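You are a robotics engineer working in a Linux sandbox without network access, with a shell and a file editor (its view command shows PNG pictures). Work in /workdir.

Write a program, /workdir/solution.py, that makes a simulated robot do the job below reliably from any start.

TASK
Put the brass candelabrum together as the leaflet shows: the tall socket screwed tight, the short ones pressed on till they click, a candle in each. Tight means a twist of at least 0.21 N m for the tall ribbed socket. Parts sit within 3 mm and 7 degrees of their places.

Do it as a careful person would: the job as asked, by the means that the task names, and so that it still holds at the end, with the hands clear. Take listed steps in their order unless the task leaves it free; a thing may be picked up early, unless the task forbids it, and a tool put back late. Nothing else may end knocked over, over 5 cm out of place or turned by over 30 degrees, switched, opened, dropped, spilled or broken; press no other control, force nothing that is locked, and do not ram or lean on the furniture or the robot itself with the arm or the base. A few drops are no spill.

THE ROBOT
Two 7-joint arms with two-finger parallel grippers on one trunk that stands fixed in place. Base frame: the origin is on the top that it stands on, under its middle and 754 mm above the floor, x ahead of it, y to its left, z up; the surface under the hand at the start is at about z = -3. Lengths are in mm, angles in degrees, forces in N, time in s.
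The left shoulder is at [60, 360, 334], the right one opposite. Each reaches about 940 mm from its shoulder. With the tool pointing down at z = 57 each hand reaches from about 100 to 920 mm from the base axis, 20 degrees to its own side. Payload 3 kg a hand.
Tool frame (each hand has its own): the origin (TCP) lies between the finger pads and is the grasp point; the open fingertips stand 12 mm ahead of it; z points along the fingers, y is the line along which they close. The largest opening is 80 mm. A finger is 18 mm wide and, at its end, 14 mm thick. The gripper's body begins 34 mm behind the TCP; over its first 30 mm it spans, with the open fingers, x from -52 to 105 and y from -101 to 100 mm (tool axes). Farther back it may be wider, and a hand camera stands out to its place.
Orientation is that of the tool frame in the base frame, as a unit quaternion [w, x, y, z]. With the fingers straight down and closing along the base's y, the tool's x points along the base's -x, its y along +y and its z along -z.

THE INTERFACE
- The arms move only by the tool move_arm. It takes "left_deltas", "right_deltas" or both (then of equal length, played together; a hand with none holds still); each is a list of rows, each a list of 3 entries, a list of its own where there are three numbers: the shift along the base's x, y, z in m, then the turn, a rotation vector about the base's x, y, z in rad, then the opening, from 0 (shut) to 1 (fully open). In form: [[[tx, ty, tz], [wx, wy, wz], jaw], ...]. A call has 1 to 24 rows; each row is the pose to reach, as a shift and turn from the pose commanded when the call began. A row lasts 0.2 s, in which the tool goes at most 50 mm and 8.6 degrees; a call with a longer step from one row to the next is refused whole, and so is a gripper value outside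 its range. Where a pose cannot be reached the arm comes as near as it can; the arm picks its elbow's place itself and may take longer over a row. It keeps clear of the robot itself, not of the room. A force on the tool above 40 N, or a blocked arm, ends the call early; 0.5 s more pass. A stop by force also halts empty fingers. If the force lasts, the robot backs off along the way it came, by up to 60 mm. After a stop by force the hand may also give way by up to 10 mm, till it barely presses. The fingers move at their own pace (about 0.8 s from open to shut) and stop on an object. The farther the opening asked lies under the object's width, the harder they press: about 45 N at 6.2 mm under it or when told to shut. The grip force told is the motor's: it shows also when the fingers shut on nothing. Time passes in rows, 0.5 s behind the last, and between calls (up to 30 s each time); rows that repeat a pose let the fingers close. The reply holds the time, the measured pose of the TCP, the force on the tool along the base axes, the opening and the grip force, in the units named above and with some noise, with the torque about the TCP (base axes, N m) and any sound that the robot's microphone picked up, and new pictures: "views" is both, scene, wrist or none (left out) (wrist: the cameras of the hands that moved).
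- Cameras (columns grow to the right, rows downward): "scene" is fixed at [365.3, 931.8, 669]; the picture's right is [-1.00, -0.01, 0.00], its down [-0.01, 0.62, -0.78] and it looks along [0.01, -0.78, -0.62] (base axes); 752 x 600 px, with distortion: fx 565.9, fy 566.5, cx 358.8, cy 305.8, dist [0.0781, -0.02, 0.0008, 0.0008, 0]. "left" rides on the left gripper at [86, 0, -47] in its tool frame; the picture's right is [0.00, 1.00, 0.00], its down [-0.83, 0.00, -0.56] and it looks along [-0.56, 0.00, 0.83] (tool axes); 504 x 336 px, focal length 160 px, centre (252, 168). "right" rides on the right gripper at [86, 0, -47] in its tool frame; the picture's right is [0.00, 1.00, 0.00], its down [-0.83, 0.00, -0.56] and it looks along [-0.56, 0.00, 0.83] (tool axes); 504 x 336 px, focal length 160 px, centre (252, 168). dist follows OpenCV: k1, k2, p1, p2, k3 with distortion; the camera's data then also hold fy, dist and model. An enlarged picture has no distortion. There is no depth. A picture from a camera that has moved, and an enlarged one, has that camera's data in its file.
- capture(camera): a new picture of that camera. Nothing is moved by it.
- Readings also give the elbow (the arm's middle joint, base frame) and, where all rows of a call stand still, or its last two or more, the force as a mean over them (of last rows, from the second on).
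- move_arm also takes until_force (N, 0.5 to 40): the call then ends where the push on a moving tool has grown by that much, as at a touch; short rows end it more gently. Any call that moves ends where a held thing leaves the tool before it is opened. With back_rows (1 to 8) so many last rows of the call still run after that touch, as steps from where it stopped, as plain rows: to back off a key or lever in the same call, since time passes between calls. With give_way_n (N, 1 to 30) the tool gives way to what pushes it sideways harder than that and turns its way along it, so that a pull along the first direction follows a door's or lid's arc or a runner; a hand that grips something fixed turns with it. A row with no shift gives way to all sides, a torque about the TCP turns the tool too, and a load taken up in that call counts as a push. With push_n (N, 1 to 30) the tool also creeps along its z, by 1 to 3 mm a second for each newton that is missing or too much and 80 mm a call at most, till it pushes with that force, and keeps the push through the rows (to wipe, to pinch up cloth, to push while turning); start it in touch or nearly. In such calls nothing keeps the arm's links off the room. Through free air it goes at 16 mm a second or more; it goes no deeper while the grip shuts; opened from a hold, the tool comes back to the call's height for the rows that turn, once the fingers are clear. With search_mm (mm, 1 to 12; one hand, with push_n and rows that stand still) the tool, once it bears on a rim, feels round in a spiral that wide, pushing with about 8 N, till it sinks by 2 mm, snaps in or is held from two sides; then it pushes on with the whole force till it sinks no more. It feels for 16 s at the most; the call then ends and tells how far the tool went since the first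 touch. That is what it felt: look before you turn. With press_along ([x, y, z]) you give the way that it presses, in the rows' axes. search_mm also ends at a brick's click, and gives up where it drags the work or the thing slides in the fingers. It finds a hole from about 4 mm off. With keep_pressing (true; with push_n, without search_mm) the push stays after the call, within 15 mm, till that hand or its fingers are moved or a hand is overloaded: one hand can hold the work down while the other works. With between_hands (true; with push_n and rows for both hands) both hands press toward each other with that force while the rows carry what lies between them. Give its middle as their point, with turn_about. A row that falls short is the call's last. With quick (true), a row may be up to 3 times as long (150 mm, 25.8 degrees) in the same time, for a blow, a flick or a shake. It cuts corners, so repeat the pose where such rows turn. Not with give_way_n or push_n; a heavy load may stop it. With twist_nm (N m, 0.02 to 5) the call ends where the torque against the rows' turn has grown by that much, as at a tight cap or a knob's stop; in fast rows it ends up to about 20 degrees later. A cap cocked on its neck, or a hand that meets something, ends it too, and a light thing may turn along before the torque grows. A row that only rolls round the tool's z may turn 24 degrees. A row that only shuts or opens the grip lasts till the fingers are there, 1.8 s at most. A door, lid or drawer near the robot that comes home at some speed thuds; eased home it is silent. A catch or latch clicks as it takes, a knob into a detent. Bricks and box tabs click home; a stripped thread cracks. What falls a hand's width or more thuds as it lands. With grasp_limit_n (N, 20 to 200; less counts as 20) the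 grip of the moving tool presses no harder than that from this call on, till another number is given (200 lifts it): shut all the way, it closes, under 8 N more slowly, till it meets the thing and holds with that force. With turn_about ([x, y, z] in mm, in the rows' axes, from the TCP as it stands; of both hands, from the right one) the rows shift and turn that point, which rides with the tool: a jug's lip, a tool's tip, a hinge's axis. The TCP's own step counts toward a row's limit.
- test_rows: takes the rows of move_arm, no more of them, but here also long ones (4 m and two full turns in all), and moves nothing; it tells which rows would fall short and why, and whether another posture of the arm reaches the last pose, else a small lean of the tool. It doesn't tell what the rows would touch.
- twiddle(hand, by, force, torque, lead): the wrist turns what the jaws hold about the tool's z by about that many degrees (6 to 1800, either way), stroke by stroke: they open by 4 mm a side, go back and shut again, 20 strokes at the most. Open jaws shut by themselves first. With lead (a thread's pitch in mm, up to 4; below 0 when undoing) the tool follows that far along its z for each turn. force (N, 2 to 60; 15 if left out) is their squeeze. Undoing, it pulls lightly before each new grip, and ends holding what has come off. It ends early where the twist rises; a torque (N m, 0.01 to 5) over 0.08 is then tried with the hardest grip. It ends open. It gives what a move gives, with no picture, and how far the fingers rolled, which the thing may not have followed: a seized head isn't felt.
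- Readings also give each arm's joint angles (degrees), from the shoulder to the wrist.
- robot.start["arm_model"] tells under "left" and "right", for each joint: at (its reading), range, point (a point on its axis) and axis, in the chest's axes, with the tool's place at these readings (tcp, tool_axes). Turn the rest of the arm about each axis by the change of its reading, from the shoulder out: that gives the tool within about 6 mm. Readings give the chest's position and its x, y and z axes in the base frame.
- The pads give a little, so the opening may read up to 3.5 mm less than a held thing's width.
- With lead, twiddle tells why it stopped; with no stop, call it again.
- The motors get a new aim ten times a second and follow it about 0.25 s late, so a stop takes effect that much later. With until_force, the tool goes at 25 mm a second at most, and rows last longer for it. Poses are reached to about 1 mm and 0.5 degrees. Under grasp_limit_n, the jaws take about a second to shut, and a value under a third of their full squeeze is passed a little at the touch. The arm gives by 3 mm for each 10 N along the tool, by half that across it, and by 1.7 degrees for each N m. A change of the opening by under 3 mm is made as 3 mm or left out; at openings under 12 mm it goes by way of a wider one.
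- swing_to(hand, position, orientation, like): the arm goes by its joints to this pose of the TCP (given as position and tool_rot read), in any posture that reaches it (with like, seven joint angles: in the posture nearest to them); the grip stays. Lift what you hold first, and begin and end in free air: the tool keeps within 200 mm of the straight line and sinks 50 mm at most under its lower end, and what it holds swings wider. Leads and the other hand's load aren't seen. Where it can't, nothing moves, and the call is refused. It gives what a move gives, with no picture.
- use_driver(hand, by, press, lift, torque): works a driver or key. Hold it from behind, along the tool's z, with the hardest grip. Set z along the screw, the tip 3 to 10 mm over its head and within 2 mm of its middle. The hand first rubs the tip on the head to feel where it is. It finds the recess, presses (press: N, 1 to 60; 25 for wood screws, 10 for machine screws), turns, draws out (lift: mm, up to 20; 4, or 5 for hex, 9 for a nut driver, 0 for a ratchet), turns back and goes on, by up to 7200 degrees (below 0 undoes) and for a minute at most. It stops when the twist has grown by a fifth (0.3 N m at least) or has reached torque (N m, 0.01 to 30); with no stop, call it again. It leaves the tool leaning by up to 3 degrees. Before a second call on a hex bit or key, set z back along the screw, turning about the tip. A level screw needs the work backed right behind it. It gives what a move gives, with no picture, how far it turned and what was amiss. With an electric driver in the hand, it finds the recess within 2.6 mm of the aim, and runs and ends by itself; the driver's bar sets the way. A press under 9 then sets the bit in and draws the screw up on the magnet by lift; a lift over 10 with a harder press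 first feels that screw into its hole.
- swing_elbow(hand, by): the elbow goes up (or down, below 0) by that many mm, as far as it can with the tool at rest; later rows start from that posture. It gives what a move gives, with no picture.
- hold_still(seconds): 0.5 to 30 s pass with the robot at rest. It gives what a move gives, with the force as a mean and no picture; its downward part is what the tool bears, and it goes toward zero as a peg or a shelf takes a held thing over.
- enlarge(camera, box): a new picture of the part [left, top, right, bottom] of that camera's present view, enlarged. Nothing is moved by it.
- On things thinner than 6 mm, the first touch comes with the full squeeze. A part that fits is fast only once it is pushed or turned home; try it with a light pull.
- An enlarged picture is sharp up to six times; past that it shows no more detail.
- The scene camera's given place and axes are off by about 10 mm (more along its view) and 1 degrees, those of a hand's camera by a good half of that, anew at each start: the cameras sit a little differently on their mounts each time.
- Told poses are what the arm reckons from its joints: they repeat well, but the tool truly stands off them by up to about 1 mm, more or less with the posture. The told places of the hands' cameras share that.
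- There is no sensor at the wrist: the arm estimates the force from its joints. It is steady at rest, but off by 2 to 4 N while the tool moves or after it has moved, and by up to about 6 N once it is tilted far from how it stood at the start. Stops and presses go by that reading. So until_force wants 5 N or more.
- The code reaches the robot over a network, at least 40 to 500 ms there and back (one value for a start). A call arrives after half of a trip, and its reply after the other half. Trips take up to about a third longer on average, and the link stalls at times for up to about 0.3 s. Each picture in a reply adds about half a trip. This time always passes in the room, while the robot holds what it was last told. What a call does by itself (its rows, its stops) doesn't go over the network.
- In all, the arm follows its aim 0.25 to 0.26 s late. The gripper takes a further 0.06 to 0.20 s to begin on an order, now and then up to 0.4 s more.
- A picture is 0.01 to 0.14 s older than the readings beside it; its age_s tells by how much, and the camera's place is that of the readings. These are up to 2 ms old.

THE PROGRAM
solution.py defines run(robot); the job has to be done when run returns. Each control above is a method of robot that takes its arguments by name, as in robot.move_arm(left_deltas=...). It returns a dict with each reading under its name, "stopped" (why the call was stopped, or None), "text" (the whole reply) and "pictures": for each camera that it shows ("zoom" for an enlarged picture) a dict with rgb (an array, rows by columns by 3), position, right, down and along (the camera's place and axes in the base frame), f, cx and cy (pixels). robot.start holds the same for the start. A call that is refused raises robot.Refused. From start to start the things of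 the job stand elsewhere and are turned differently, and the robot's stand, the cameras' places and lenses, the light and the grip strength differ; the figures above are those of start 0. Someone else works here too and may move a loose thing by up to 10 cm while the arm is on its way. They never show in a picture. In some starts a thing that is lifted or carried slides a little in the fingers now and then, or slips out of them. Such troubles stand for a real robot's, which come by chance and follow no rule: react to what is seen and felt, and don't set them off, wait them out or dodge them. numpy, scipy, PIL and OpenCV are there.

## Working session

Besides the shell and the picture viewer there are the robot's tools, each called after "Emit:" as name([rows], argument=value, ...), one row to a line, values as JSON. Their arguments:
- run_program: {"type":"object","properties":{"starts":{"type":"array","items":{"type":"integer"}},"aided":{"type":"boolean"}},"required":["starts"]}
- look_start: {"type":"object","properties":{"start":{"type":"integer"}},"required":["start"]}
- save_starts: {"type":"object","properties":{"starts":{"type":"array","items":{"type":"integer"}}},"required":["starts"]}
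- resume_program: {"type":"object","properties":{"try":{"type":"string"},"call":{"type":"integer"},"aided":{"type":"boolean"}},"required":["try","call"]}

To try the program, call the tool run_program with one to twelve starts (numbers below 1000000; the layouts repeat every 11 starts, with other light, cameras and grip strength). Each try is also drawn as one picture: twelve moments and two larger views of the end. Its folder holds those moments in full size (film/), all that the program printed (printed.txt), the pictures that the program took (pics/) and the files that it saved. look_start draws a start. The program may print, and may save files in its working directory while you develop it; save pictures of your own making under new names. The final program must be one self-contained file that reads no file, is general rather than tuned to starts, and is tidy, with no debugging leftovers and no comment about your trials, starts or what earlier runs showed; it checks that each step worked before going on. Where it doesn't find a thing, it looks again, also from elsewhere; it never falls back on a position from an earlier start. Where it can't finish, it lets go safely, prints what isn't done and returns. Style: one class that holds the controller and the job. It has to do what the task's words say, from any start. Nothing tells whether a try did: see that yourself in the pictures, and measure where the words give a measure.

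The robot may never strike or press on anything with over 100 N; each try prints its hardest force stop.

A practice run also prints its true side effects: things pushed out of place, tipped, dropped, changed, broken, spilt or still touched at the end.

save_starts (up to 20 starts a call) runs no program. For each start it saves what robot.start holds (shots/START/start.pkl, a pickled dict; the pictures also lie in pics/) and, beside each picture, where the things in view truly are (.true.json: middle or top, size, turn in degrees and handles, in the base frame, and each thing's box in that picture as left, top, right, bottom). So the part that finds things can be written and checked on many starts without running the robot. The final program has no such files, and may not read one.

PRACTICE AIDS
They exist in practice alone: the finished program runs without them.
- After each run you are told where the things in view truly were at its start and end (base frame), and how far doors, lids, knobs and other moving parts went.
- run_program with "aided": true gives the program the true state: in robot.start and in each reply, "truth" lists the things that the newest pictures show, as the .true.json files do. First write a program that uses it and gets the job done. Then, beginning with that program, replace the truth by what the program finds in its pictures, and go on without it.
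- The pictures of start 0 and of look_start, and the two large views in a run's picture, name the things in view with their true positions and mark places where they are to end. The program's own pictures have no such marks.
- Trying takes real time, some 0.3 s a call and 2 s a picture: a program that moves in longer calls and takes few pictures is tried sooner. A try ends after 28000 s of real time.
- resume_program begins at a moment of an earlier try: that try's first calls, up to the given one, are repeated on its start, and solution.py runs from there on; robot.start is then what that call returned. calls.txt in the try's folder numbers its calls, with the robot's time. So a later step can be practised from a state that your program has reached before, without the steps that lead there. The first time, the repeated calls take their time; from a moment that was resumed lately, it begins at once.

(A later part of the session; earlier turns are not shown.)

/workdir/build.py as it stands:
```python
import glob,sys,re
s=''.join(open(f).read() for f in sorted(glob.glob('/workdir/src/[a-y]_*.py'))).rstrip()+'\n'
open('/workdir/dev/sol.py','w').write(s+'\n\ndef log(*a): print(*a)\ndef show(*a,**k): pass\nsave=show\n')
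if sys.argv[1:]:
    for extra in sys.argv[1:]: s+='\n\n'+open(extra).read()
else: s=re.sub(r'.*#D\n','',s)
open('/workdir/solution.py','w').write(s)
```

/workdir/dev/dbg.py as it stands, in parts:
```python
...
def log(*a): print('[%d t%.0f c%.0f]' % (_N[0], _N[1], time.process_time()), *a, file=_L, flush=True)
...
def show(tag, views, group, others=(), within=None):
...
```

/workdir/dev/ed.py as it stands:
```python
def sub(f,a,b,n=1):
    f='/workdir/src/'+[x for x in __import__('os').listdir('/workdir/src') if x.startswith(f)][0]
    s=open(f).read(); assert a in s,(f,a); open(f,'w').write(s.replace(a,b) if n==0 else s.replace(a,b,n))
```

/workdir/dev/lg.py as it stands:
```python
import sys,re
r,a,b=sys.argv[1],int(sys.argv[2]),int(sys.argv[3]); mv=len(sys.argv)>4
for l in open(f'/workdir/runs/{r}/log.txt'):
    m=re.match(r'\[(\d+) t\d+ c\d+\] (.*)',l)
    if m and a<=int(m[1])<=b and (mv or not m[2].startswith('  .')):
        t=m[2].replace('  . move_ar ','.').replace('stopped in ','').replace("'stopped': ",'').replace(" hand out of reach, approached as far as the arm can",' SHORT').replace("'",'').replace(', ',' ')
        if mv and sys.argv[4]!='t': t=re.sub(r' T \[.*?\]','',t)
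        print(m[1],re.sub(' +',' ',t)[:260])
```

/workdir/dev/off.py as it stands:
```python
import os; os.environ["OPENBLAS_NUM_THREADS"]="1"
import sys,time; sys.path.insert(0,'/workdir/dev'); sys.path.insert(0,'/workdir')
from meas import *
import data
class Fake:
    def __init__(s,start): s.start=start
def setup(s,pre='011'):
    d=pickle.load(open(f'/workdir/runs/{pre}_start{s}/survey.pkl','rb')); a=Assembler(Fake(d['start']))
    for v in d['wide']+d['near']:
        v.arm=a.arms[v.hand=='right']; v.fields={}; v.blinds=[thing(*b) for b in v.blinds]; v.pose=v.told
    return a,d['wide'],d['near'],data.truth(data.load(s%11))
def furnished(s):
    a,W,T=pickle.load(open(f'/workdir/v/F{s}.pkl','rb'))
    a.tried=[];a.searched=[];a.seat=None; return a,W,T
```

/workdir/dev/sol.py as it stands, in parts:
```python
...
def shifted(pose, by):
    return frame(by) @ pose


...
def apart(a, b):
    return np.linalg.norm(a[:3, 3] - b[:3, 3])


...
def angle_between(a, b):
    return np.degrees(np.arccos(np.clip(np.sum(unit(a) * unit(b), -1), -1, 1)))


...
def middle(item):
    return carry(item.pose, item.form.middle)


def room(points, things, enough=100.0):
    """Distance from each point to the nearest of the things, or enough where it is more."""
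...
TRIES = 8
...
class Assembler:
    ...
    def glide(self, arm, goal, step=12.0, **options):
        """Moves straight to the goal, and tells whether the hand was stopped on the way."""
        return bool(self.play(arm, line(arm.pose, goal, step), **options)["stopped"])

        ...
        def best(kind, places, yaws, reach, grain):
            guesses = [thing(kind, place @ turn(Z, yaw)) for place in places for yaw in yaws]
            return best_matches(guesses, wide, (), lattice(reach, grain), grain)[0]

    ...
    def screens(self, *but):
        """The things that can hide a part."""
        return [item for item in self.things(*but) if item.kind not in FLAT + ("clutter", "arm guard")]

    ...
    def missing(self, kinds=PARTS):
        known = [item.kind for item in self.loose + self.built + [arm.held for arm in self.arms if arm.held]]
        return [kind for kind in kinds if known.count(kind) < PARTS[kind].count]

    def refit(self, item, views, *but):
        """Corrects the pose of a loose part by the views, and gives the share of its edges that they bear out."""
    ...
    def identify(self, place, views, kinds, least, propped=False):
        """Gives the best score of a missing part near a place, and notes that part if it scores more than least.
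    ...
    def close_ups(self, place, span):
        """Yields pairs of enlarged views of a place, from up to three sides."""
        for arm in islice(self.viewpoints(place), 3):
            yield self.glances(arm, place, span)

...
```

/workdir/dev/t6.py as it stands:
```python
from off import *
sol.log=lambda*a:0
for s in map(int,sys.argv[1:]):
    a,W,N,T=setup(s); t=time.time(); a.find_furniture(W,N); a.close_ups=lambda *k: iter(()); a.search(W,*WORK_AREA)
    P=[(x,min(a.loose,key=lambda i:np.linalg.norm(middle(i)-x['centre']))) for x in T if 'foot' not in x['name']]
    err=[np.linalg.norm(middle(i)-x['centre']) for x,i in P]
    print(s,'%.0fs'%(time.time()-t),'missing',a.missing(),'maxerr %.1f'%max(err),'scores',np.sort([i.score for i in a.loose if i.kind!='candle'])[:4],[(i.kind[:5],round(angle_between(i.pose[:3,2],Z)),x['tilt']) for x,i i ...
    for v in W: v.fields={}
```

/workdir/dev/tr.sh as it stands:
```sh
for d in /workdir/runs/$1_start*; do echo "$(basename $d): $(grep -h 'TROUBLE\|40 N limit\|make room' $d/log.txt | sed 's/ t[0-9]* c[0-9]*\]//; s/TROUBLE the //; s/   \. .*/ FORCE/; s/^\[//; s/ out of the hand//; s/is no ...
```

```bash
cd /workdir/dev && cat > x.py <<'E'
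from ed import sub
sub('k_','''            seen += [part] * (part.score > 0.47)
            level = angle_between(part.pose[:3, 2], Z) < (3.5 if "socket" in seat.kind else 6)
            sits = part in seen and level and apart(part.pose, seat.pose) < 3.5
            if sits:
''','''            if part.score > 0.47:
                seen.append(part)
                level = angle_between(part.pose[:3, 2], Z) < (3.5 if "socket" in seat.kind else 6)
                sits = level and apart(part.pose, seat.pose) < 3.5
            if sits:
''')
E
python3 x.py; cd ..; python3 build.py dev/dbg.py; grep -n "\] \* \|items \* " src/*.py | cut -c1-170; for s in 22 23 25 27 30 32; do echo == $s; grep -A2 "doubt" runs/025_start$s/log.txt | grep -v "  \. \|^--" | cut -c1-150; done
```

```text
src/b_shapes.py:12:    lathes = [(x * X, tuple(profile)) for x, profile in zip(at or [0] * len(profiles), profiles)]
src/b_shapes.py:45:    "full rack": shape(*[CANDLE] * 5, at=RACK_HOLES, boxes=[RACK]),
src/b_shapes.py:76:    return np.linalg.norm(points - a - along[..., None] * (b - a), axis=-1)
src/b_shapes.py:100:    normals = along[:, ::-1] * (1, -1)
src/b_shapes.py:105:            before, after = (n[0] * (away * np.cos(angles) - r) + n[1] * (eye[2] - z) > 0
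src/b_shapes.py:113:            cosine = (r - normal[1] * (eye[2] - z) / normal[0]) / away
src/b_shapes.py:134:        if np.max((eye - ends[0]) @ pose[:3, :3] * np.roll((0, *signs), axis)) > 0:
src/b_shapes.py:174:            covered[test] = distance(item.form, start[test, None] + steps[..., None] * way[test, None]).min(1) < -0.3
src/c_vision.py:13:    u, v = view.cx - 0.5 + local[..., 0] * scale, view.cy - 0.5 + local[..., 1] * scale
src/c_vision.py:59:                total[some] += (edge_field(view, shrink)[rows, columns] * inside @ across).real
src/c_vision.py:84:    offsets = np.maximum(1.15 * reach, 9 * pixel)[:, None] * SAMPLES
src/c_vision.py:85:    across = points[:, None] + offsets[..., None] * normals[:, None]
src/c_vision.py:86:    slide = (1.5 * pixel[:, None] * tangents)[:, None]
src/c_vision.py:163:    spread = [(4, 4, 4, 1, 1, 1)] * len(near) + [(0.3, 0.3, 0.3, 0.06, 0.06, 0.06)] * len(wide)
src/c_vision.py:164:    spread = np.ravel(np.array(spread + [(8, 8, 5, 0.1, 0.1, 3)] * len(things)) * np.repeat((1, np.pi / 180), 3))
src/d_arms.py:50:    forearm = axes[4] * np.sign((model.point[3] - model.point[4]) @ model.axis[4])
src/d_arms.py:51:    inward = -axes[5] * np.sign(model.axis[5, 1] * model.point[0, 1])
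src/e_job.py:79:    flips = [np.eye(4)] + [frame(SHAPES[kind].height * Z) @ turn(X, 180)] * (kind == "ball")
src/f_control.py:18:        self.fixtures += [thing(kind, frame(arm.model.point[0] * (1, 1, 0)))
src/f_control.py:70:        self.play(arm, [arm.pose] * 3)
src/i_search.py:46:            for tilt in (*PARTS[kind].rests, *(range(10, 180, 16) if propped else [24] * astride)):
src/j_hands.py:32:                    cost = self.stances(arm, kind, goals, [ways[w] for w in new], items * (len(items) == 1), 50)[1]
src/j_hands.py:80:                options += [(cost[w, s] + 15 * len(others), others, item)] * bool(others)
src/j_hands.py:154:            top = middle(item) + item.form.half[2] * Z + (item.form.radius - 5) * step
src/j_hands.py:167:            rows = [arm.pose] * 5 + line(arm.pose, shifted(arm.pose, plan.step), 2)
src/j_hands.py:185:        spans = [2 * item.form.half.max() + 35] + [60] * (item.kind == "arm")
src/j_hands.py:255:                self.glide(arm, shifted(arm.pose, -arm.pose[2, 3] * Z), 5, slack=np.inf, until_force=7)
src/k_job.py:7:            for place in WORK_AREA[0] + lattice((1, 2, 0), 1)[::2] * (150, 230, 0):
src/k_job.py:80:        self.play(arm, [arm.pose] * 4, search_mm=4, **down)
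src/k_job.py:108:                        self.play(arm, [arm.pose @ turn(Z, 0.35)] * 5)
src/k_job.py:118:            self.play(arm, [arm.pose] * 6, push_n=force, press_along=DOWN)
src/k_job.py:123:        self.play(arm, [arm.pose] * 6, push_n=3, press_along=DOWN)
src/k_job.py:142:        self.built += [seat] * (seat not in self.built)
src/k_job.py:241:                scores = [match([thing("arm", branch.pose @ turn(Z, yaw))], views, (), Z[None] * 0, 2) for yaw in yaws]
== 22
[72 t96 c64] doubt [248.   384.     9.78] 0.83
[72 t96 c64] identify [248.   384.     9.78] pan 0.67 [249.96 379.31   6.26] [-0. -0.  1.] False
[83 t110 c64] doubt [ 143.   -153.      9.71] 0.78
[83 t110 c65] identify [ 143.   -153.      9.71] short socket 0.69 [ 149.8  -151.67   16.27] [ 0.93  0.36 -0.  ] False
[94 t125 c65] doubt [320.   408.     9.78] 0.76
[94 t125 c65] identify [320.   408.     9.78] pan 0.76 [322.14 403.12   5.31] [0. 0. 1.] False
== 23
[70 t98 c68] doubt [ 422.   -243.     -0.31] 0.84
[70 t98 c68] identify [ 422.   -243.     -0.31] tall socket 0.71 [ 423.76 -233.54    8.67] [0.03 1.   0.  ] False
[81 t112 c69] doubt [293.  363.    9.5] 0.72
[81 t112 c69] identify [293.  363.    9.5] pan 0.66 [301.31 358.05   7.  ] [-0. -0.  1.] False
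[90 t120 c69] doubt [308.  438.    9.5] 0.71
[90 t120 c70] identify [308.  438.    9.5] pan 0.72 [312.9  431.43   6.38] [-0.  0.  1.] False
== 25
[70 t96 c120] doubt [ 128.   -225.     -0.94] 0.85
[70 t96 c122] identify [ 128.   -225.     -0.94] short socket 0.66 [ 135.65 -221.42    5.39] [-0.93  0.36  0.  ] False
[81 t112 c122] doubt [263.   264.     8.11] 0.81
[81 t112 c125] identify [263.   264.     8.11] pan 0.79 [269.15 258.38   4.66] [0. 0. 1.] False
[92 t129 c125] doubt [ 245.   -252.      9.06] 0.81
[92 t129 c127] identify [ 245.   -252.      9.06] short socket 0.72 [ 243.71 -245.21   15.7 ] [-0.19  0.98  0.  ] False
[103 t143 c127] doubt [146.   555.    -1.89] 0.80
[103 t143 c128] identify [146.   555.    -1.89] ball 0.66 [150.36 544.6    4.99] [-0. -0. -1.] False
[112 t151 c129] doubt [257.   528.    -1.89] 0.80
[112 t151 c131] identify [257.   528.    -1.89] column 0.75 [261.23 519.66  35.56] [0. 0. 1.] False
[123 t167 c131] doubt [ 428.   -204.      9.06] 0.75
[134 t181 c132] doubt [419.   381.     8.11] 0.75
[134 t181 c133] identify [419.   381.     8.11] arm 0.74 [419.17 388.75  14.49] [0. 0. 1.] False
[143 t190 c133] doubt [206.   408.     8.11] 0.71
[143 t190 c133] identify [206.   408.     8.11] pan 0.78 [208.2  405.1    4.87] [-0.  0.  1.] False
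== 27
[69 t85 c76] doubt [428.   519.    -1.47] 0.90
[69 t85 c77] identify [428.   519.    -1.47] pan 0.77 [428.4  505.51   4.89] [-0. -0.  1.] False
[78 t95 c77] doubt [326.   573.    -1.47] 0.83
[78 t95 c78] identify [326.   573.    -1.47] ball 0.65 [328.63 565.52   7.47] [-0.25 -0.97 -0.  ] False
[87 t103 c78] doubt [263.   444.     8.53] 0.83
[87 t103 c79] identify [263.   444.     8.53] pan 0.73 [268.94 439.77   3.96] [ 0. -0.  1.] False
[96 t110 c79] doubt [545.   396.    -1.47] 0.79
[96 t110 c79] identify [545.   396.    -1.47] pan 0.46 [522.74 414.6   12.51] [-0.98  0.21 -0.01] False
[96 t110 c83] identify [545.   396.    -1.47] pan 0.46 [522.25 412.64  12.68] [-0.98  0.22 -0.01] True
[105 t122 c83] doubt [260.   363.     8.53] 0.74
[105 t122 c83] identify [260.   363.     8.53] pan 0.67 [263.32 358.32   4.3 ] [-0.  0.  1.] False
[114 t129 c84] doubt [509.   282.    -1.47] 0.72
[114 t129 c84] identify [509.   282.    -1.47] pan 0.37 [498.91 303.69  12.86] [-0.98  0.2  -0.  ] False
[114 t129 c90] identify [509.   282.    -1.47] pan 0.53 [499.83 302.86  14.18] [ 0.95 -0.26  0.18] True
== 30
[72 t101 c56] doubt [182.   438.     3.68] 0.88
[72 t101 c56] identify [182.   438.     3.68] pan 0.77 [188.76 433.     8.83] [0. 0. 1.] False
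[83 t116 c57] doubt [ 167.   -210.     13.86] 0.87
[83 t116 c57] identify [ 167.   -210.     13.86] short socket 0.65 [ 166.55 -210.45   18.91] [ 0.97  0.24 -0.  ] False
[92 t125 c57] doubt [  65.   -168.      3.86] 0.84
[92 t125 c58] identify [  65.   -168.      3.86] pan 0.73 [  72.63 -168.57   -0.29] [0. 0. 1.] False
[101 t133 c58] doubt [308.   -72.    13.86] 0.81
[101 t133 c58] identify [308.   -72.    13.86] short socket 0.73 [309.11 -72.61  19.88] [ 0.87  0.5  -0.  ] False
[112 t149 c59] doubt [284.   375.    13.68] 0.74
[112 t149 c59] identify [284.   375.    13.68] pan 0.70 [287.7  373.6    9.47] [-0. -0.  1.] False
[121 t158 c59] doubt [296.   453.    13.68] 0.72
[121 t158 c59] identify [296.   453.    13.68] pan 0.76 [295.08 448.82   9.1 ] [0. 0. 1.] False
== 32
[72 t91 c70] doubt [179.   369.     4.25] 0.82
[72 t91 c72] identify [179.   369.     4.25] pan 0.68 [192.31 361.67   9.64] [0.02 0.   1.  ] False
[81 t99 c72] doubt [242.   453.    14.25] 0.78
[81 t99 c72] identify [242.   453.    14.25] pan 0.71 [242.67 450.08   9.57] [-0. -0.  1.] False
[92 t114 c73] doubt [ 227.   -237.     13.99] 0.78
[92 t114 c73] identify [ 227.   -237.     13.99] short socket 0.68 [ 234.15 -227.84   21.53] [ 0.42  0.91 -0.  ] False
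[103 t129 c74] doubt [248.   639.     4.25] 0.74
[103 t129 c74] identify [248.   639.     4.25] column 0.58 [250.11 625.52  12.57] [ 0.35  0.93 -0.04] False
[103 t129 c81] identify [248.   639.     4.25] column 0.58 [250.11 625.51  12.54] [ 0.35  0.93 -0.04] True
[112 t144 c81] doubt [320.   429.    14.25] 0.71
[112 t144 c82] identify [320.   429.    14.25] pan 0.63 [319.3  423.89   9.54] [-0.  0.  1.] False
[121 t150 c82] doubt [305.   342.    14.25] 0.70
[121 t150 c82] identify [305.   342.    14.25] pan 0.66 [307.72 337.15   9.51] [0. 0. 1.] False
```

```bash
cd /workdir/dev && cat > x.py <<'E'
from ed import sub
sub('i_','''    def identify(self, place, views, kinds, least, propped=False):
        """Gives the best score of a missing part near a place, and notes that part if it scores more than least.
''','''    def identify(self, place, views, kinds, propped=False):
        """The missing part of one of these kinds that best fits what the views show near a place, with its score.
''')
sub('i_','return least / 2','return Record(score=0.35)')
sub('i_','''            item.score += 0.1 * (item.kind == "arm")  # its thin tubes show faint edges
''','''            item.score += 0.1 * (item.kind == "arm")  # its thin tubes show only faint edges
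            item.score -= 0.1 * (item.kind == "pan" and abs(item.pose[2, 2]) < 0.5)  # edgewise, it fits any line
            item.score *= room(middle(item), self.screens()) > 3
''')
sub('i_','''        if best.score > least and room(middle(best), self.screens()) > 3:
            self.loose.append(best)
        return best.score
''','''        return best
''')
sub('i_','''            spot.promise += self.identify(spot.place, views, spot.kinds, 0.6 + distrust) - distrust
''','''            item = self.identify(spot.place, views, spot.kinds)
            spot.promise += item.score - distrust
            if item.score > 0.6 + distrust:
                self.loose.append(item)
''')
sub('i_','''        for spot in islice(filter(is_open, doubts), TRIES):
            self.searched.append(spot.place)
            near = next(self.close_ups(spot.place, 200 if self.missing(["arm", "candle"]) else 110), [])
''','''        for spot in islice(filter(is_open, doubts), 5 + 3 * len(self.missing())):
            self.searched.append(spot.place)
            sights = self.close_ups(spot.place, 200 if self.missing(["arm", "candle"]) else 110)
            near = next(sights, [])
''')
sub('i_','''            if self.identify(spot.place, near, spot.kinds, 0.62) <= 0.62:
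                self.identify(spot.place, near, spot.kinds, 0.52, propped=True)
            show("doubt", near, self.loose[-1:], self.screens())  #D
''','''            item = self.identify(spot.place, near, spot.kinds)
            if item.score < 0.62:
                item = self.identify(spot.place, near, spot.kinds, propped=True)
            show("doubt", near, [item] * hasattr(item, "pose"), self.screens())  #D
            if item.score > 0.62 or item.score > 0.47 and self.refit(item, next(sights, [])) > 0.47:
                log("accepted")  #D
                self.loose.append(item)
''')
E
python3 x.py; cd ..; python3 build.py dev/dbg.py; cd dev; python3 t6.py 5
```

```text
5 47s missing [] maxerr 1.3 scores [0.61 0.61 0.63 0.67] []
```

Emit:
run_program(starts=[27,29])

```text
start 27: the program ran to its end; ended at 1812 s after 1234 calls; force stops 0; side effects: none; picture: runs/026_start27/film.png
truly, at the start (base frame, mm): candelabrum foot middle [365.0, 78.0, 78.0], turned 157.0 degrees; tall column middle [240.0, 575.0, 25.0], turned 125.0 degrees; brass ball middle [328.0, 565.0, 8.0], turned -15.0 degrees; curved arm middle [477.0, 358.0, 15.0], turned -102.0 degrees; curved arm middle [398.0, 305.0, 15.0], turned 80.0 degrees; drip pan middle [428.0, 506.0, 5.0], turned -110.0 degrees; short candle middle [374.0, -86.0, 50.0], turned -102.0 degrees; drip pan middle [339.0, 337.0, 5.0], turned -102.0 degrees; short candle middle [363.0, -137.0, 50.0], turned -102.0 degrees; drip pan middle [269.0, 441.0, 5.0], turned 44.0 degrees; short candle middle [352.0, -188.0, 50.0], turned -102.0 degrees; drip pan middle [263.0, 359.0, 5.0], turned 39.0 degrees; short candle middle [342.0, -238.0, 50.0], turned -102.0 degrees; short candle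 middle [331.0, -289.0, 50.0], turned -102.0 degrees; tall ribbed socket middle [248.0, -84.0, 17.0], turned 166.0 degrees; short socket middle [273.0, -195.0, 15.0], turned -86.0 degrees
truly, at the end (base frame, mm): candelabrum foot middle [365.0, 77.0, 78.0], turned 157.0 degrees; tall column middle [365.0, 77.0, 55.0], turned 72.0 degrees; brass ball middle [365.0, 77.0, 137.0], turned -105.0 degrees; curved arm middle [365.0, 77.0, 121.0], turned -111.0 degrees; curved arm middle [365.0, 77.0, 105.0], turned -21.0 degrees; drip pan middle [272.0, 114.0, 111.0], turned 140.0 degrees; short candle middle [272.0, 113.0, 175.0], turned -96.0 degrees; drip pan middle [365.0, 77.0, 157.0], turned -127.0 degrees; short candle middle [365.0, 78.0, 237.0], turned -128.0 degrees; drip pan middle [401.0, 171.0, 127.0], turned 128.0 degrees; short candle middle [459.0, 42.0, 175.0], turned -95.0 degrees; drip pan middle [329.0, -15.0, 127.0], turned 108.0 degrees; short candle middle [329.0, -16.0, 191.0], turned -21.0 degrees; drip pan middle [458.0, 42.0, 111.0], turned -17.0 degrees; short candle middle [401.0, 171.0, 191.0], turned -36.0 degrees; tall ribbed socket middle [365.0, 77.0, 183.0], turned -110.0 degrees

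start 29: the program ran to its end; ended at 2004 s after 1284 calls; force stops 0; side effects: none; picture: runs/026_start29/film.png
truly, at the start (base frame, mm): candelabrum foot middle [250.0, 138.0, 81.0], turned 114.0 degrees; tall column middle [206.0, 523.0, 39.0], turned -27.0 degrees; brass ball middle [124.0, 507.0, 11.0], turned 19.0 degrees; curved arm middle [380.0, 407.0, 18.0], turned -91.0 degrees; curved arm middle [314.0, 365.0, 18.0], turned -97.0 degrees; drip pan middle [250.0, 433.0, 8.0], turned -91.0 degrees; short candle middle [371.0, -59.0, 54.0], turned -91.0 degrees; drip pan middle [224.0, 364.0, 8.0], turned 86.0 degrees; short candle middle [370.0, -111.0, 54.0], turned -91.0 degrees; drip pan middle [158.0, 426.0, 8.0], turned -176.0 degrees; short candle middle [370.0, -163.0, 54.0], turned -91.0 degrees; drip pan middle [169.0, 296.0, 8.0], turned 149.0 degrees; short candle middle [369.0, -215.0, 54.0], turned -91.0 degrees; short candle middle [369.0, -267.0, 54.0], turned -91.0 degrees; tall ribbed socket middle [317.0, -82.0, 20.0], turned -106.0 degrees; short socket middle [275.0, -153.0, 24.0], turned -91.0 degrees
truly, at the end (base frame, mm): candelabrum foot middle [250.0, 138.0, 81.0], turned 114.0 degrees; tall column middle [249.0, 138.0, 59.0], turned -127.0 degrees; brass ball middle [250.0, 138.0, 141.0], turned -33.0 degrees; curved arm middle [250.0, 138.0, 124.0], turned -66.0 degrees; curved arm middle [250.0, 138.0, 108.0], turned -155.0 degrees; drip pan middle [340.0, 182.0, 114.0], turned -140.0 degrees; short candle middle [159.0, 95.0, 179.0], turned -139.0 degrees; drip pan middle [160.0, 95.0, 114.0], turned -38.0 degrees; short candle middle [340.0, 181.0, 179.0], turned -79.0 degrees;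 drip pan middle [210.0, 229.0, 130.0], turned -152.0 degrees; short candle middle [210.0, 229.0, 195.0], turned 68.0 degrees; drip pan middle [290.0, 46.0, 130.0], turned 54.0 degrees; short candle middle [290.0, 47.0, 195.0], turned -52.0 degrees; drip pan middle [250.0, 138.0, 160.0], turned -38.0 degrees; short candle middle [250.0, 138.0, 241.0], turned -155.0 degrees; tall ribbed socket middle [250.0, 138.0, 187.0], turned -53.0 degrees
```

```bash
cd /workdir; sh dev/tr.sh 026; for s in 27 29; do echo == $s; grep -h -A9 "twist at the wrist" runs/026_start$s/log.txt | cut -c1-150 | sed 's/F \[[^]]*\]//' | head -9; grep -h "push_n" runs/026_start$s/log.txt | head -12 | sed "s/T \[[^]]*\]//; s/'press_along': \[0, 0, -1\]//" | cut -c1-200; grep -h "pegs\|\] foot" runs/026_start$s/log.txt; cat runs/026_start$s/printed.txt; done
```

```text
026_start27: 860 short socket gone; end [1234 t1812 c219] 
026_start29: 466 pan gone;633 short socket gone;908 short socket gone; end [1284 t2004 c205] 
== 27
[348 t599 c112]   . twiddle r 0 {'by': 540, 'force': 20, 'torque': 0.315, 'lead': 1.25} [365.5, 77.4, 202.2]  T [0.0, 0.14, -0.14] 
[349 t600 c112]   . move_ar r 3  [365.7, 77.5, 202.2]  T [0.01, 0.26, -0.11] o 30.1 34.0 [ 26  10  30 129  -9  44 -51] 
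[350 t602 c112]   . move_ar r 5  [365.7, 77.5, 202.2]  T [-0.04, 0.29, 0.1] o 30.1 34.0 [ 26  10  30 129  -9  44 -51] 
[351 t604 c112]   . move_ar r 5  [365.7, 77.5, 202.2]  T [-0.04, 0.27, 0.11] o 30.1 34.1 [ 26  10  30 129  -9  44 -51] 
[352 t605 c112]   . move_ar r 5  [365.7, 77.5, 202.2]  T [0.0, 0.29, 0.06] o 30.1 33.5 [ 26  10  30 129  -9  44 -50] 
[353 t607 c112]   . move_ar r 5  [365.7, 77.5, 202.2]  T [0.04, 0.28, 0.06] o 30.1 34.0 [ 26  10  30 129  -9  44 -50] 
[354 t608 c112]   . move_ar r 5  [365.7, 77.5, 202.2]  T [-0.07, 0.2, 0.07] o 30.1 34.0 [ 26  10  30 129  -9  44 -50] 
[355 t610 c112]   . move_ar r 5  [365.7, 77.5, 202.2]  T [-0.07, 0.18, 0.04] o 30.1 34.1 [ 26  10  30 129  -9  44 -50] 
[356 t612 c112]   . move_ar r 5  [365.7, 77.5, 202.2]  T [-0.13, 0.2, 0.12] o 30.1 34.1 [ 26  10  30 129  -9  44 -49] 
[219 t293 c96]   . move_ar l 4 {'search_mm': 4, 'push_n': 8, } [364.9, 77.9, 130.8] F [2.4, -0.8, -3.7]  o 31.3 34.0 [ 18   1  25 154   0  25  82] {'stopped': 'stopped in row 4 (left hand): it sank an
[220 t298 c96]   . move_ar l 24 {'push_n': 8, } [365.2, 78.1, 130.8] F [-0.7, 2.4, 5.7]  o 31.0 34.2 [ 18   1  25 154   0  25  80] 
[608 t978 c138]   . move_ar r 6 {'push_n': 10, } [271.6, 114.9, 146.6] F [-1.8, -3.3, 10.2]  o 29.4 34.0 [ 34  15  31 133 -13  36 -39] 
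[609 t979 c138]   . move_ar r 6 {'push_n': 14, } [271.7, 114.9, 146.1] F [-2.5, -4.3, 13.0]  o 29.4 33.8 [ 34  15  31 133 -13  36 -39] 
[610 t981 c138]   . move_ar r 6 {'push_n': 18, } [271.2, 115.1, 145.1] F [-2.7, -5.2, 15.9]  o 29.4 34.0 [ 34  15  31 133 -14  36 -39] 
[611 t983 c138]   . move_ar r 6 {'push_n': 22, } [271.5, 114.9, 141.0] F [-3.2, -8.0, 19.9]  o 29.4 34.4 [ 34  16  31 133 -14  35 -38] {'heard': 'snap'}
[612 t985 c138]   . move_ar r 6 {'push_n': 3, } [271.5, 114.9, 141.1] F [0.2, -0.3, -0.1]  o 29.4 33.5 [ 34  16  31 133 -14  35 -38] 
[714 t1142 c159]   . move_ar l 6 {'push_n': 10, } [457.1, 41.1, 148.1] F [-1.2, 2.8, 8.1]  o 29.8 33.9 [   5   13   33  135  -12   34 -154] 
[715 t1143 c159]   . move_ar l 6 {'push_n': 14, } [457.2, 41.0, 147.3] F [-2.8, 3.9, 12.9]  o 29.8 34.7 [   5   13   33  135  -12   34 -154] 
[716 t1145 c159]   . move_ar l 6 {'push_n': 18, } [457.2, 41.0, 146.3] F [-3.2, 2.6, 16.9]  o 29.8 34.1 [   5   13   33  135  -12   34 -154] 
[717 t1147 c159]   . move_ar l 6 {'push_n': 22, } [457.5, 41.0, 142.2] F [-3.3, 2.8, 19.4]  o 29.8 34.1 [   5   14   33  135  -13   34 -153] {'heard': 'snap'}
[718 t1149 c159]   . move_ar l 6 {'push_n': 3, } [457.5, 41.1, 142.2] F [2.2, -2.2, 3.2]  o 29.8 33.7 [   5   14   33  135  -13   34 -154] 
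[389 t658 c113] pegs [-0.75 -0.16 -0.51  0.    0.    2.45]
[389 t658 c114] pegs [-0.9  -0.11 -0.86  0.   -0.    2.15]
== 29
[324 t602 c85]   . twiddle r 0 {'by': 540, 'force': 20, 'torque': 0.315, 'lead': 1.25} [250.1, 137.5, 206.3]  T [0.2, 0.05, -0.05] o
[325 t604 c85]   . move_ar r 3  [250.1, 137.5, 206.3]  T [0.22, 0.06, -0.05] o 29.1 28.5 [ 26  10  44 129 -11  44 -95] 
[326 t605 c85]   . move_ar r 5  [250.1, 137.5, 206.3]  T [0.22, 0.09, -0.08] o 29.1 29.7 [ 26  10  44 129 -11  44 -95] 
[327 t607 c85]   . move_ar r 5  [250.1, 137.5, 206.3]  T [0.22, 0.07, 0.18] o 29.1 29.2 [ 26  10  44 129 -11  44 -95] 
[328 t608 c85]   . move_ar r 5  [250.1, 137.5, 206.3]  T [0.2, 0.06, 0.17] o 29.1 29.4 [ 26  10  44 129 -11  44 -95] 
[329 t610 c85]   . move_ar r 5  [250.1, 137.5, 206.3]  T [0.21, 0.04, 0.36] o 29.1 28.8 [ 26  10  44 129 -11  44 -94] 
[330 t611 c85]   . move_ar r 3  [250.1, 137.5, 206.3]  T [0.19, 0.02, -0.08] o 38.0 0.1 [ 26  10  44 129 -11  44 -94] 
[331 t613 c85]   . move_ar r 4  [249.7, 137.6, 236.2]  T [0.01, 0.15, -0.26] o 38.0 0.0 [ 25   6  45 128  -7  48 -97] 
[333 t615 c85]   . move_ar r 3  [243.9, 107.3, 236.2]  T [0.04, 0.34, 0.03] o 38.0 0.0 [  24    0   45  134    0   46 -102] 
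[538 t955 c127]   . move_ar l 23 {'push_n': 8, } [205.5, 453.7, 27.1] F [-4.3, -0.3, 7.0]  o 0.0 22.2 [-29  21  -3 157   0  56  -1] 
[693 t1150 c145]   . move_ar r 6 {'push_n': 10, } [158.8, 95.1, 150.7] F [-1.8, -2.2, 7.0]  o 29.8 28.7 [ 25   8  51 144 -11  32 -59] 
[694 t1152 c145]   . move_ar r 6 {'push_n': 14, } [158.8, 95.3, 150.3] F [-2.5, -6.3, 13.4]  o 29.8 28.8 [ 25   8  51 143 -12  33 -59] 
[695 t1154 c145]   . move_ar r 6 {'push_n': 18, } [158.7, 95.1, 146.3] F [-3.0, -4.4, 12.7]  o 29.8 29.0 [ 26   8  51 144 -13  32 -58] {'heard': 'snap'}
[696 t1156 c145]   . move_ar r 6 {'push_n': 22, } [158.7, 95.2, 145.9] F [-3.6, -9.0, 22.2]  o 29.8 29.0 [ 26   9  51 144 -13  32 -58] 
[697 t1158 c146]   . move_ar r 6 {'push_n': 3, } [158.7, 95.1, 146.0] F [-1.9, 0.8, 0.7]  o 29.8 29.2 [ 26   8  51 144 -13  32 -58] 
[767 t1270 c154]   . move_ar r 6 {'push_n': 10, } [339.7, 181.0, 150.9] F [-0.3, -3.7, 8.3]  o 29.8 29.5 [ 24  31  41 113 -28  47  10] 
[768 t1271 c154]   . move_ar r 6 {'push_n': 14, } [339.8, 181.2, 150.4] F [-1.3, -4.9, 13.0]  o 29.8 28.9 [ 24  31  41 113 -28  47  11] 
[769 t1273 c154]   . move_ar r 6 {'push_n': 18, } [339.9, 181.4, 149.3] F [-1.8, -6.3, 17.4]  o 29.8 28.7 [ 24  32  41 113 -28  47  11] 
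[770 t1275 c154]   . move_ar r 6 {'push_n': 22, } [340.1, 181.7, 146.6] F [0.5, -2.2, 18.7]  o 29.8 28.7 [ 24  32  40 113 -28  46  11] 
[771 t1277 c154]   . move_ar r 6 {'push_n': 26, } [340.1, 181.7, 145.3] F [-1.5, -5.7, 24.8]  o 29.8 29.3 [ 24  32  40 113 -29  45  11] {'heard': 'snap'}
[772 t1279 c154]   . move_ar r 6 {'push_n': 3, } [340.1, 181.5, 145.4] F [3.5, 4.6, -0.3]  o 29.8 29.0 [ 24  32  40 113 -28  45  11] 
[359 t646 c86] pegs [ 0.21  0.8   0.38  0.   -0.    1.45]
[359 t646 c87] pegs [ 0.23  0.3   0.44 -0.   -0.   -0.36]
```

```bash
cd /workdir && for s in 27 29; do echo == $s; grep -h "\] check\|\] end" runs/026_start$s/log.txt | sed 's/ t[0-9]* c[0-9]*//; s/  */ /g' | cut -c1-90 | tr '\n' ';' | fold -w 4000; echo; done
```

```text
== 27
[144] end [ 0.11 -0.18 -0.9 0.31 -0.07 0.15];[153] check column 0.72 [-0.63 -0.04 -0.12 -0.11 -0.15 0. ];[181] end [-0.04 -0.22 -0.89 0.17 -0.01 -0.44];[190] check arm 0.71 [-0.74 0.42 -0.57 -0.78 0.29 3.27];[218] end [-0.76 -0.01 14.7 0.07 -0.24 -0.22];[229] check arm 0.59 [-0.18 -0.29 -1.36 -0.81 -1.22 2.8 ];[254] end [-0.34 0.11 0.2 -0.17 0.22 0.09];[263] check ball 0.74 [-1.74 -0.91 -0.4 0.51 -0.24 -0. ];[291] end [ 0.37 0.21 0.09 -0.07 0.21 0.29];[300] check pan 0.77 [-0.77 0.25 -0.27 -0.19 -0.11 -0. ];[343] end [-0.01 -0.13 4.76 -0.17 0.01 -0.38];[371] check tall socket 0.77 [-0.96 -0.35 -0.06 -0.03 -0.09 0. ];[416] end [-0.13 -0.16 -0.32 0.18 -0.29 0.41];[425] check pan 0.75 [-1.1 -0.59 -1. -0.13 -0.03 0. ];[449] end [-0.32 -0.17 -0.15 0.02 0.03 -0.19];[458] check pan 0.76 [-1.33 -0.99 -0.51 0.26 0.31 -0. ];[485] end [ 0.23 0.24 0.18 0.03 0.13 -0.11];[494] check pan 0.80 [-0.6 -0.01 -0.46 -0.3 -0.07 0. ];[519] end [-0.17 0.03 -0.03 -0.1 -0.08 0.02];[528] check pan 0.86 [-1.53 -0.29 -0.13 -0.33 0.01 0. ];[541] check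 pan 0.77 [-1.05 -0.97 -0.55 -0.11 0.28 0.01];[607] end [-0.25 -0.19 6.68 -0.1 0.18 0.18];[621] check short socket 0.85 [-1.06 -0.29 -0.5 0.02 -0.04 -0. ];[630] check pan 0.74 [-1.24 0.28 -0.54 -0.08 -0.17 0. ];[713] end [-0.26 -0.03 7.69 -0.06 0.27 0.15];[727] check short socket 0.80 [-1.97 -1.62 -0.68 -0.04 -0.05 -0. ];[736] check pan 0.74 [-1.93 -0.44 -0.88 0.1 0.11 0. ];[813] end [-0.29 0.14 8.02 0.11 0.22 0.1 ];[828] check short socket 0.77 [-1.44 -2.03 -1.05 -0.09 0.07 -0. ];[837] check pan 0.72 [-1.83 -1.22 -0.45 0.19 -0.09 0. ];[904] check pan 0.65 [-1.87 -1.96 -1.05 -0.02 0.11 -0. ];[963] end [ 0.04 0.03 6.51 -0.21 -0.05 0. ];[977] check short socket 0.83 [-0.49 -1.14 -0.07 0.01 -0.22 0. ];[986] check short socket 0.83 [-0.14 -0.72 -1.58 0.4 -0.3 -0. ];[995] check short socket 0.83 [-1.96 -2.37 -1.19 -0.13 0.17 -0. ];[1004] check short socket 0.77 [-1.48 -1.58 -0.64 0.05 0.08 -0. ];[1014] check short socket 0.82 [-1.13 -0.94 -0.26 0.01 -0.08 -0. ];[1040] end [-0.33 0.63 0.57 -0.13 0.04 -0.03];[1049] check candle 0.90 [-1.23 -0.65 -0.36 -0.1 -0.05 -0. ];[1077] end [-0.18 -0.32 -0.2 0.18 -0.3 0.14];[1086] check candle 0.58 [-0.85 -0.85 -0.7 0.01 0.24 0. ];[1111] end [ 0.33 -0.43 1.7 0.3 0.13 0.27];[1120] check candle 0.69 [-0.67 -1.35 -0.55 -0.02 0.19 -0. ];[1144] end [ 0.23 -0.17 0.45 -0.11 0.03 0.03];[1153] check candle 0.77 [-0.97 -0.9 0.43 -0.11 -0.15 0. ];[1177] end [ 0.33 -0.33 0.72 0.36 -0.13 -0.1 ];[1186] check candle 0.76 [-0.61 -0.69 -1.06 0.13 0.13 -0. ];[1195] check candle 0.79 [-0.72 -1.22 -0.63 -0.06 -0.02 -0. ];[1204] check candle 0.79 [-0.56 -0.81 -1.05 -0.11 0.09 0. ];[1213] check candle 0.84 [-0.7 -1.49 -0.03 -0.12 0.08 -0. ];[1222] check candle 0.85 [-0.81 -1.01 -0.44 -0.08 -0.17 -0. ];[1231] check candle 0.84 [-1.15 -0.81 0.1 -0.28 0.04 0. ];
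== 29
[106] end [ 0.08 -0.22 44.73 0.02 -0.23 0.27];[115] check column 0.76 [-0.24 1.16 0.9 0.22 -0.03 -0. ];[144] end [ 0.26 0.05 -0.87 -0.11 0.18 0.08];[153] check arm 0.61 [ 0.24 0.43 -0.24 0.23 0.17 1.44];[178] end [-0.36 0.41 -1.12 0. 0.01 -0.25];[187] check arm 0.59 [ 0.25 -0.15 -0.03 -0.15 0.47 -0.14];[214] end [-0. 0.05 -0.15 -0.08 -0.08 0.25];[223] check ball 0.78 [ 0.1 1.29 0.43 0.4 -0.04 -0. ];[247] end [ 0.41 0.04 -0.24 0.15 0.43 -0.02];[256] check pan 0.78 [ 0.41 1.27 0.24 0.38 0.08 -0.03];[321] end [ 0.2 -0.43 5.14 -0.07 -0.02 -0.28];[338] check tall socket 0.70 [ 0.4 -0.47 0.4 -0.05 0.23 -0. ];[389] end [ 0.14 -0.14 -0.05 0.34 -0.08 -0.15];[398] check pan 0.84 [ 1.54 -0.81 0.15 -0.35 0.09 -0. ];[425] end [ 0.19 -0.32 0.66 0.13 0.28 -0.06];[434] check pan 0.80 [-0.44 1.07 0.44 0.45 -0.17 -0. ];[518] end [-0.3 0.67 0.01 -0.28 0.11 -0.03];[527] check pan 0.72 [-0.26 -0.93 0.47 -0.35 -0.15 0. ];[611] end [-0.34 0.42 0.44 0.19 0.14 0.05];[620] check pan 0.77 [ 1.05 -1.18 0.34 -0.21 -0.18 0. ];[630] check pan 0.78 [ 1.02 -0.83 0.02 -0.09 0.15 -0. ];[668] check pan 0.77 [ 1.52 -0.71 0.31 -0.02 0.04 -0. ];[692] end [ 0. 0.15 6.47 0. 0.07 -0.12];[706] check short socket 0.81 [ 0.06 -0.12 0.11 0.05 0.2 0. ];[718] check pan 0.74 [-0.72 0.39 0.76 0.1 -0.18 -0. ];[766] end [ 0.33 0.67 6.08 -0.2 0.08 0.01];[781] check short socket 0.79 [ 0.16 0.21 0.35 -0.68 0.33 0. ];[791] check pan 0.77 [ 0.38 -1.07 0.41 -0.06 -0.01 0. ];[860] end [-0.1 0.3 5.81 -0.09 -0.22 0.12];[874] check short socket 0.84 [ 0.49 -0.05 -0.03 0.04 0.22 0. ];[886] check pan 0.79 [-0.17 -0.78 0.52 0.05 0.25 -0. ];[958] check pan 0.83 [0.23 0.04 0.41 0.06 0.02 0. ];[1004] end [-0.55 -0.23 6.34 0.3 -0.1 -0.26];[1018] check short socket 0.80 [ 0.51 -0.53 0.11 -0.1 0.25 0. ];[1027] check short socket 0.80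 [ 0.43 -0.16 0.33 -0.11 0.01 0. ];[1039] check short socket 0.80 [ 0.13 0.65 1.14 -0.37 0.23 0.02];[1048] check short socket 0.86 [0.4 0.65 0.91 0.22 0.11 0. ];[1057] check short socket 0.77 [ 0.91 0.45 1.21 0.23 -0.02 -0. ];[1085] end [ 0.04 0.34 0.61 -0.05 -0.01 -0.22];[1094] check candle 0.86 [-0.02 -0.28 0.36 -0.13 0.09 0. ];[1118] end [-0.24 0.22 0.78 0.02 -0.24 0.05];[1127] check candle 0.84 [ 0.5 -0.26 0.42 -0.63 -0.09 0. ];[1155] end [ 0.37 -0.82 0.9 0.16 0.31 -0.17];[1164] check candle 0.75 [-0.19 1.06 -0.01 0.25 0.25 -0. ];[1190] end [ 0.07 0.21 0.99 -0.29 0.32 -0.03];[1199] check candle 0.72 [ 0.84 -1.12 0.43 -0.31 -0.08 0. ];[1227] end [ 0.03 0.01 1.04 -0.1 -0.16 0.11];[1236] check candle 0.88 [ 0.08 1.09 0.47 0.28 0.22 -0. ];[1245] check candle 0.83 [-0.07 0.82 0.65 0.15 0.03 -0. ];[1254] check candle 0.84 [ 0.02 0.41 0.77 -0.28 0.04 -0. ];[1263] check candle 0.87 [-0.25 0.64 0.7 0.02 0.09 0. ];[1272] check candle 0.82 [ 0.23 0.28 0.95 0.15 0.03 -0. ];[1281] check candle 0.84 [ 0.68 0.72 0.98 0.16 -0.1 -0. ];
```

```bash
cd /workdir && python3 dev/lg.py 026_start27 343 366 t | cut -c1-230; python3 dev/lg.py 026_start29 321 324 t | cut -c1-230; python3 dev/lg.py 026_start29 95 108 m | cut -c1-200;  python3 dev/lg.py 026_start29 528 590 | cut -c1-200
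```

```text
343 .r 8 {until_force: 7} [365.0 79.7 206.5] F [-0.6 0.3 -3.3] T [-0.08 0.01 -0.09] o 30.1 33.4 [ 45 8 10 129 -2 44 -40] {row 6 (right hand): touch}
343 end [-0.01 -0.13 4.76 -0.17 0.01 -0.38]
344 .r 3 [365.0 79.6 206.5] F [-0.6 -0.5 0.1] T [-0.06 0.3 -0.16] o 45.9 0.1 [ 45 8 10 129 -2 44 -40] 
345 .r 1 [365.6 78.8 206.6] F [-0.1 0.2 -0.2] T [-0.07 0.14 -0.04] o 45.9 0.1 [ 45 8 10 129 -2 44 -40] 
346  . twiddle r 0 {by: 540 force: 20 torque: 0.315 lead: 1.25} [365.1 78.6 204.6] F [0.2 -0.8 -0.1] T [0.18 0.2 -0.15] o 45.9 0.1 [ 34 8 22 129 -5 44 -37] {fingers rolled: 540.0 strokes: 5}
347  . twiddle r 0 {by: 540 force: 20 torque: 0.315 lead: 1.25} [365.0 78.5 202.7] F [0.3 -0.3 -1.6] T [-0.04 0.2 -0.3] o 47.1 0.0 [ 29 9 27 128 -7 44 -36] {fingers rolled: 540.0 strokes: 5}
348  . twiddle r 0 {by: 540 force: 20 torque: 0.315 lead: 1.25} [365.5 77.4 202.2] F [-0.1 -1.5 0.0] T [0.0 0.14 -0.14] o 47.1 0.0 [ 26 10 30 129 -9 44 -51] {the twist at the wrist rose to the torque asked for fingers rolled: 365.
349 .r 3 [365.7 77.5 202.2] F [1.9 -0.3 0.2] T [0.01 0.26 -0.11] o 30.1 34.0 [ 26 10 30 129 -9 44 -51] 
350 .r 5 [365.7 77.5 202.2] F [1.3 -1.2 0.4] T [-0.04 0.29 0.1] o 30.1 34.0 [ 26 10 30 129 -9 44 -51] 
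351 .r 5 [365.7 77.5 202.2] F [1.1 -1.2 0.3] T [-0.04 0.27 0.11] o 30.1 34.1 [ 26 10 30 129 -9 44 -51] 
352 .r 5 [365.7 77.5 202.2] F [0.7 -1.0 -0.1] T [0.0 0.29 0.06] o 30.1 33.5 [ 26 10 30 129 -9 44 -50] 
353 .r 5 [365.7 77.5 202.2] F [0.6 -1.1 0.0] T [0.04 0.28 0.06] o 30.1 34.0 [ 26 10 30 129 -9 44 -50] 
354 .r 5 [365.7 77.5 202.2] F [0.4 -1.0 0.3] T [-0.07 0.2 0.07] o 30.1 34.0 [ 26 10 30 129 -9 44 -50] 
355 .r 5 [365.7 77.5 202.2] F [0.2 -1.1 0.3] T [-0.07 0.18 0.04] o 30.1 34.1 [ 26 10 30 129 -9 44 -50] 
356 .r 5 [365.7 77.5 202.2] F [0.8 -0.1 0.6] T [-0.13 0.2 0.12] o 30.1 34.1 [ 26 10 30 129 -9 44 -49] 
357 .r 5 [365.6 77.5 202.2] F [0.7 -0.1 0.3] T [-0.11 0.23 0.08] o 30.1 34.0 [ 26 10 30 129 -9 44 -49] 
358  . twiddle r 0 {by: 540 force: 20 torque: 0.315 lead: 1.25} [370.2 80.6 202.2] F [0.6 -0.1 -0.8] T [-0.19 0.3 -0.06] o 45.9 0.0 [ 33 9 22 128 -5 44 33] {the twist at the wrist rose to the torque asked for fingers rolled: 129.0
359 .r 3 [370.2 80.6 202.2] F [0.6 -0.5 -0.2] T [-0.15 0.31 -0.08] o 29.1 34.1 [ 33 9 22 128 -5 44 33] 
360 .r 5 [370.2 80.6 202.2] F [0.6 -0.8 -0.4] T [-0.11 0.29 0.23] o 29.1 34.4 [ 33 9 22 128 -5 44 33] 
361 .r 5 [370.2 80.6 202.2] F [0.6 -0.5 -0.4] T [-0.14 0.28 0.11] o 29.1 34.0 [ 33 9 22 128 -5 44 33] 
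362 .r 5 [370.2 80.6 202.2] F [1.0 -0.8 -0.2] T [-0.13 0.32 0.36] o 29.1 34.3 [ 33 9 22 128 -5 44 33] 
363 .r 3 [370.2 80.6 202.2] F [0.8 -0.8 -0.6] T [0.02 0.26 -0.08] o 38.1 0.0 [ 33 9 22 128 -5 44 34] 
364 .r 4 [369.8 80.4 232.3] F [0.8 -0.4 -0.4] T [0.06 0.14 -0.11] o 38.1 0.1 [ 32 6 23 127 -3 48 32] 
366 .r 3 [357.1 109.8 232.2] F [0.9 0.6 -0.9] T [-0.17 0.21 -0.19] o 38.1 0.0 [ 34 9 24 123 -5 49 36] 
321 .r 7 {until_force: 7} [249.8 137.4 210.4] F [1.6 1.3 -2.0] T [-0.1 0.1 -0.05] o 29.4 27.8 [ 29 9 41 129 -9 45 -54] {row 7 (right hand): touch}
321 end [ 0.2 -0.43 5.14 -0.07 -0.02 -0.28]
322  . twiddle r 0 {by: 540 force: 20 torque: 0.315 lead: 1.25} [250.3 137.0 209.4] F [-0.3 -0.9 0.1] T [-0.07 -0.12 -0.08] o 45.4 0.1 [ 30 9 40 129 -9 45 -53] {fingers rolled: 540.0 strokes: 5}
323  . twiddle r 0 {by: 540 force: 20 torque: 0.315 lead: 1.25} [249.3 137.9 207.5] F [0.3 -1.8 0.0] T [0.08 -0.03 -0.05] o 46.0 0.1 [ 30 10 40 129 -10 44 -53] {fingers rolled: 540.0 strokes: 5}
324  . twiddle r 0 {by: 540 force: 20 torque: 0.315 lead: 1.25} [250.1 137.5 206.3] F [0.3 -1.9 0.7] T [0.2 0.05 -0.05] o 45.0 0.1 [ 26 10 44 129 -11 44 -95] {the twist at the wrist rose to the torque asked for fingers rolled: 358
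95 .l 4 [275.1 156.8 276.7] F [0.4 -1.8 -3.2] o 30.2 29.5 [ 27 -10 19 138 -2 96 -6] 
98 .l 8 [225.7 116.1 276.9] F [-2.4 -1.3 -2.3] o 30.2 29.0 [ 31 -11 23 138 4 97 -1] 
100 .l 4 [251.2 137.1 251.7] F [-3.5 -0.7 -2.5] o 30.2 29.1 [ 29 -8 21 140 1 93 -3] 
101 grip [0.85 0.68 0.8 ] [-0.05 -0.35 -0.35 -0.02 -0.13 -0.02]
101 aim 0.72 [0.34 1.25 0.9 ]
101 aim 0.80 [0.32 1.26 1.33]
102 .l 2 [250.9 136.8 246.0] F [-4.1 -0.3 -1.8] o 30.2 28.3 [ 29 -8 21 141 1 92 -3] 
103 .l 5 [249.9 138.4 241.5] F [-1.4 0.9 -0.9] o 30.2 28.8 [ 29 -8 21 141 1 91 -3] 
103 off [ -0.62 0.38 146.13 -0.08 0.2 -0.17]
104 .l 24 {until_force: 7} [249.6 138.2 193.8] F [-0.9 -0.8 -1.5] o 30.2 29.1 [ 29 -2 22 143 0 83 -2] 
105 .l 24 {until_force: 7} [250.6 137.7 146.7] F [-0.6 -0.9 -1.0] o 30.2 28.5 [ 28 5 21 144 -2 76 1] 
106 .l 24 {until_force: 7} [250.6 137.8 140.1] F [-1.3 -2.7 -0.4] o 30.2 29.1 [ 28 6 21 144 -3 75 2] {row 5 (left hand): touch}
106 end [ 0.08 -0.22 44.73 0.02 -0.23 0.27]
107 .l 3 [250.4 138.6 140.3] F [-0.7 -1.8 2.1] o 39.3 0.0 [ 28 6 21 145 -3 75 2] 
108 .l 6 [268.6 116.8 168.0] F [-2.8 -1.0 -1.1] o 39.3 0.1 [ 29 6 21 139 -3 81 1] 
535 refit [ 0.77 0.08 -0.15 0.01 -0.02 0. ]
564 identify [193.17 440.23 11.61] pan 0.60 [187.39 443.58 8.56] [ 0. -0. 1.] False
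564 plan pan left 28.2 [189.23 444.64 19.98] z [-0.61 -0.35 -0.71] x [-0.61 -0.35 0.71] lean 45 to [357.41 364.58 3.43] [0. 0. 1.]
570 refit [ 0.26 -1.14 -0.57 -0.01 0.01 0. ]
574 bring 5.4 [359.51 366.04 19.14] [-0.68 -0.18 -0.71] [-0.68 -0.19 0.7 ]
579 grip [0.97 0.93 0.92] [-0.4 -0.09 0.08 0.02 -0.75 0.02]
581 down [-0.01 -0.25 -0.25 -0.13 0.26 0.13]
583 plan pan right 7.4 [357.61 363.83 19.03] z [-0.07 0.25 -0.97] x [ 0.25 -0.93 -0.26] lean 15 to [208.8 229.4 125.14] [-0. 0. 1.]
585 plan pan right 7.4 [357.41 363.8 19.03] z [-0. 0.26 -0.97] x [ 0. -0.97 -0.26] lean 15 to [208.8 229.4 125.14] [-0. 0. 1.]
585 plan pan right 7.5 [357.61 363.83 20.13] z [-0.07 0.25 -0.97] x [ 0.25 -0.93 -0.26] lean 15 to [208.8 229.4 125.14] [-0. 0. 1.]
```

```bash
cd /workdir/dev && cat > x.py <<'E'
from ed import sub
sub('k_','''                sits = level and apart(part.pose, seat.pose) < 3.5
''','''                sits = level and apart(part.pose, seat.pose) < 6 and abs(part.pose[2, 3] - seat.pose[2, 3]) < 3
''')
sub('k_','''            self.glide(arm, shifted(tool, -Z), 2, until_force=7)
''','''            if self.glide(arm, shifted(tool, -Z), 2, until_force=7) and 12 < apart(arm.pose, tool) < depth - 35:
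                self.glide(arm, shifted(tool, -Z), 2, until_force=7)
''')
E
python3 x.py; cd ..; python3 build.py dev/dbg.py
```

```text
(no output)
```

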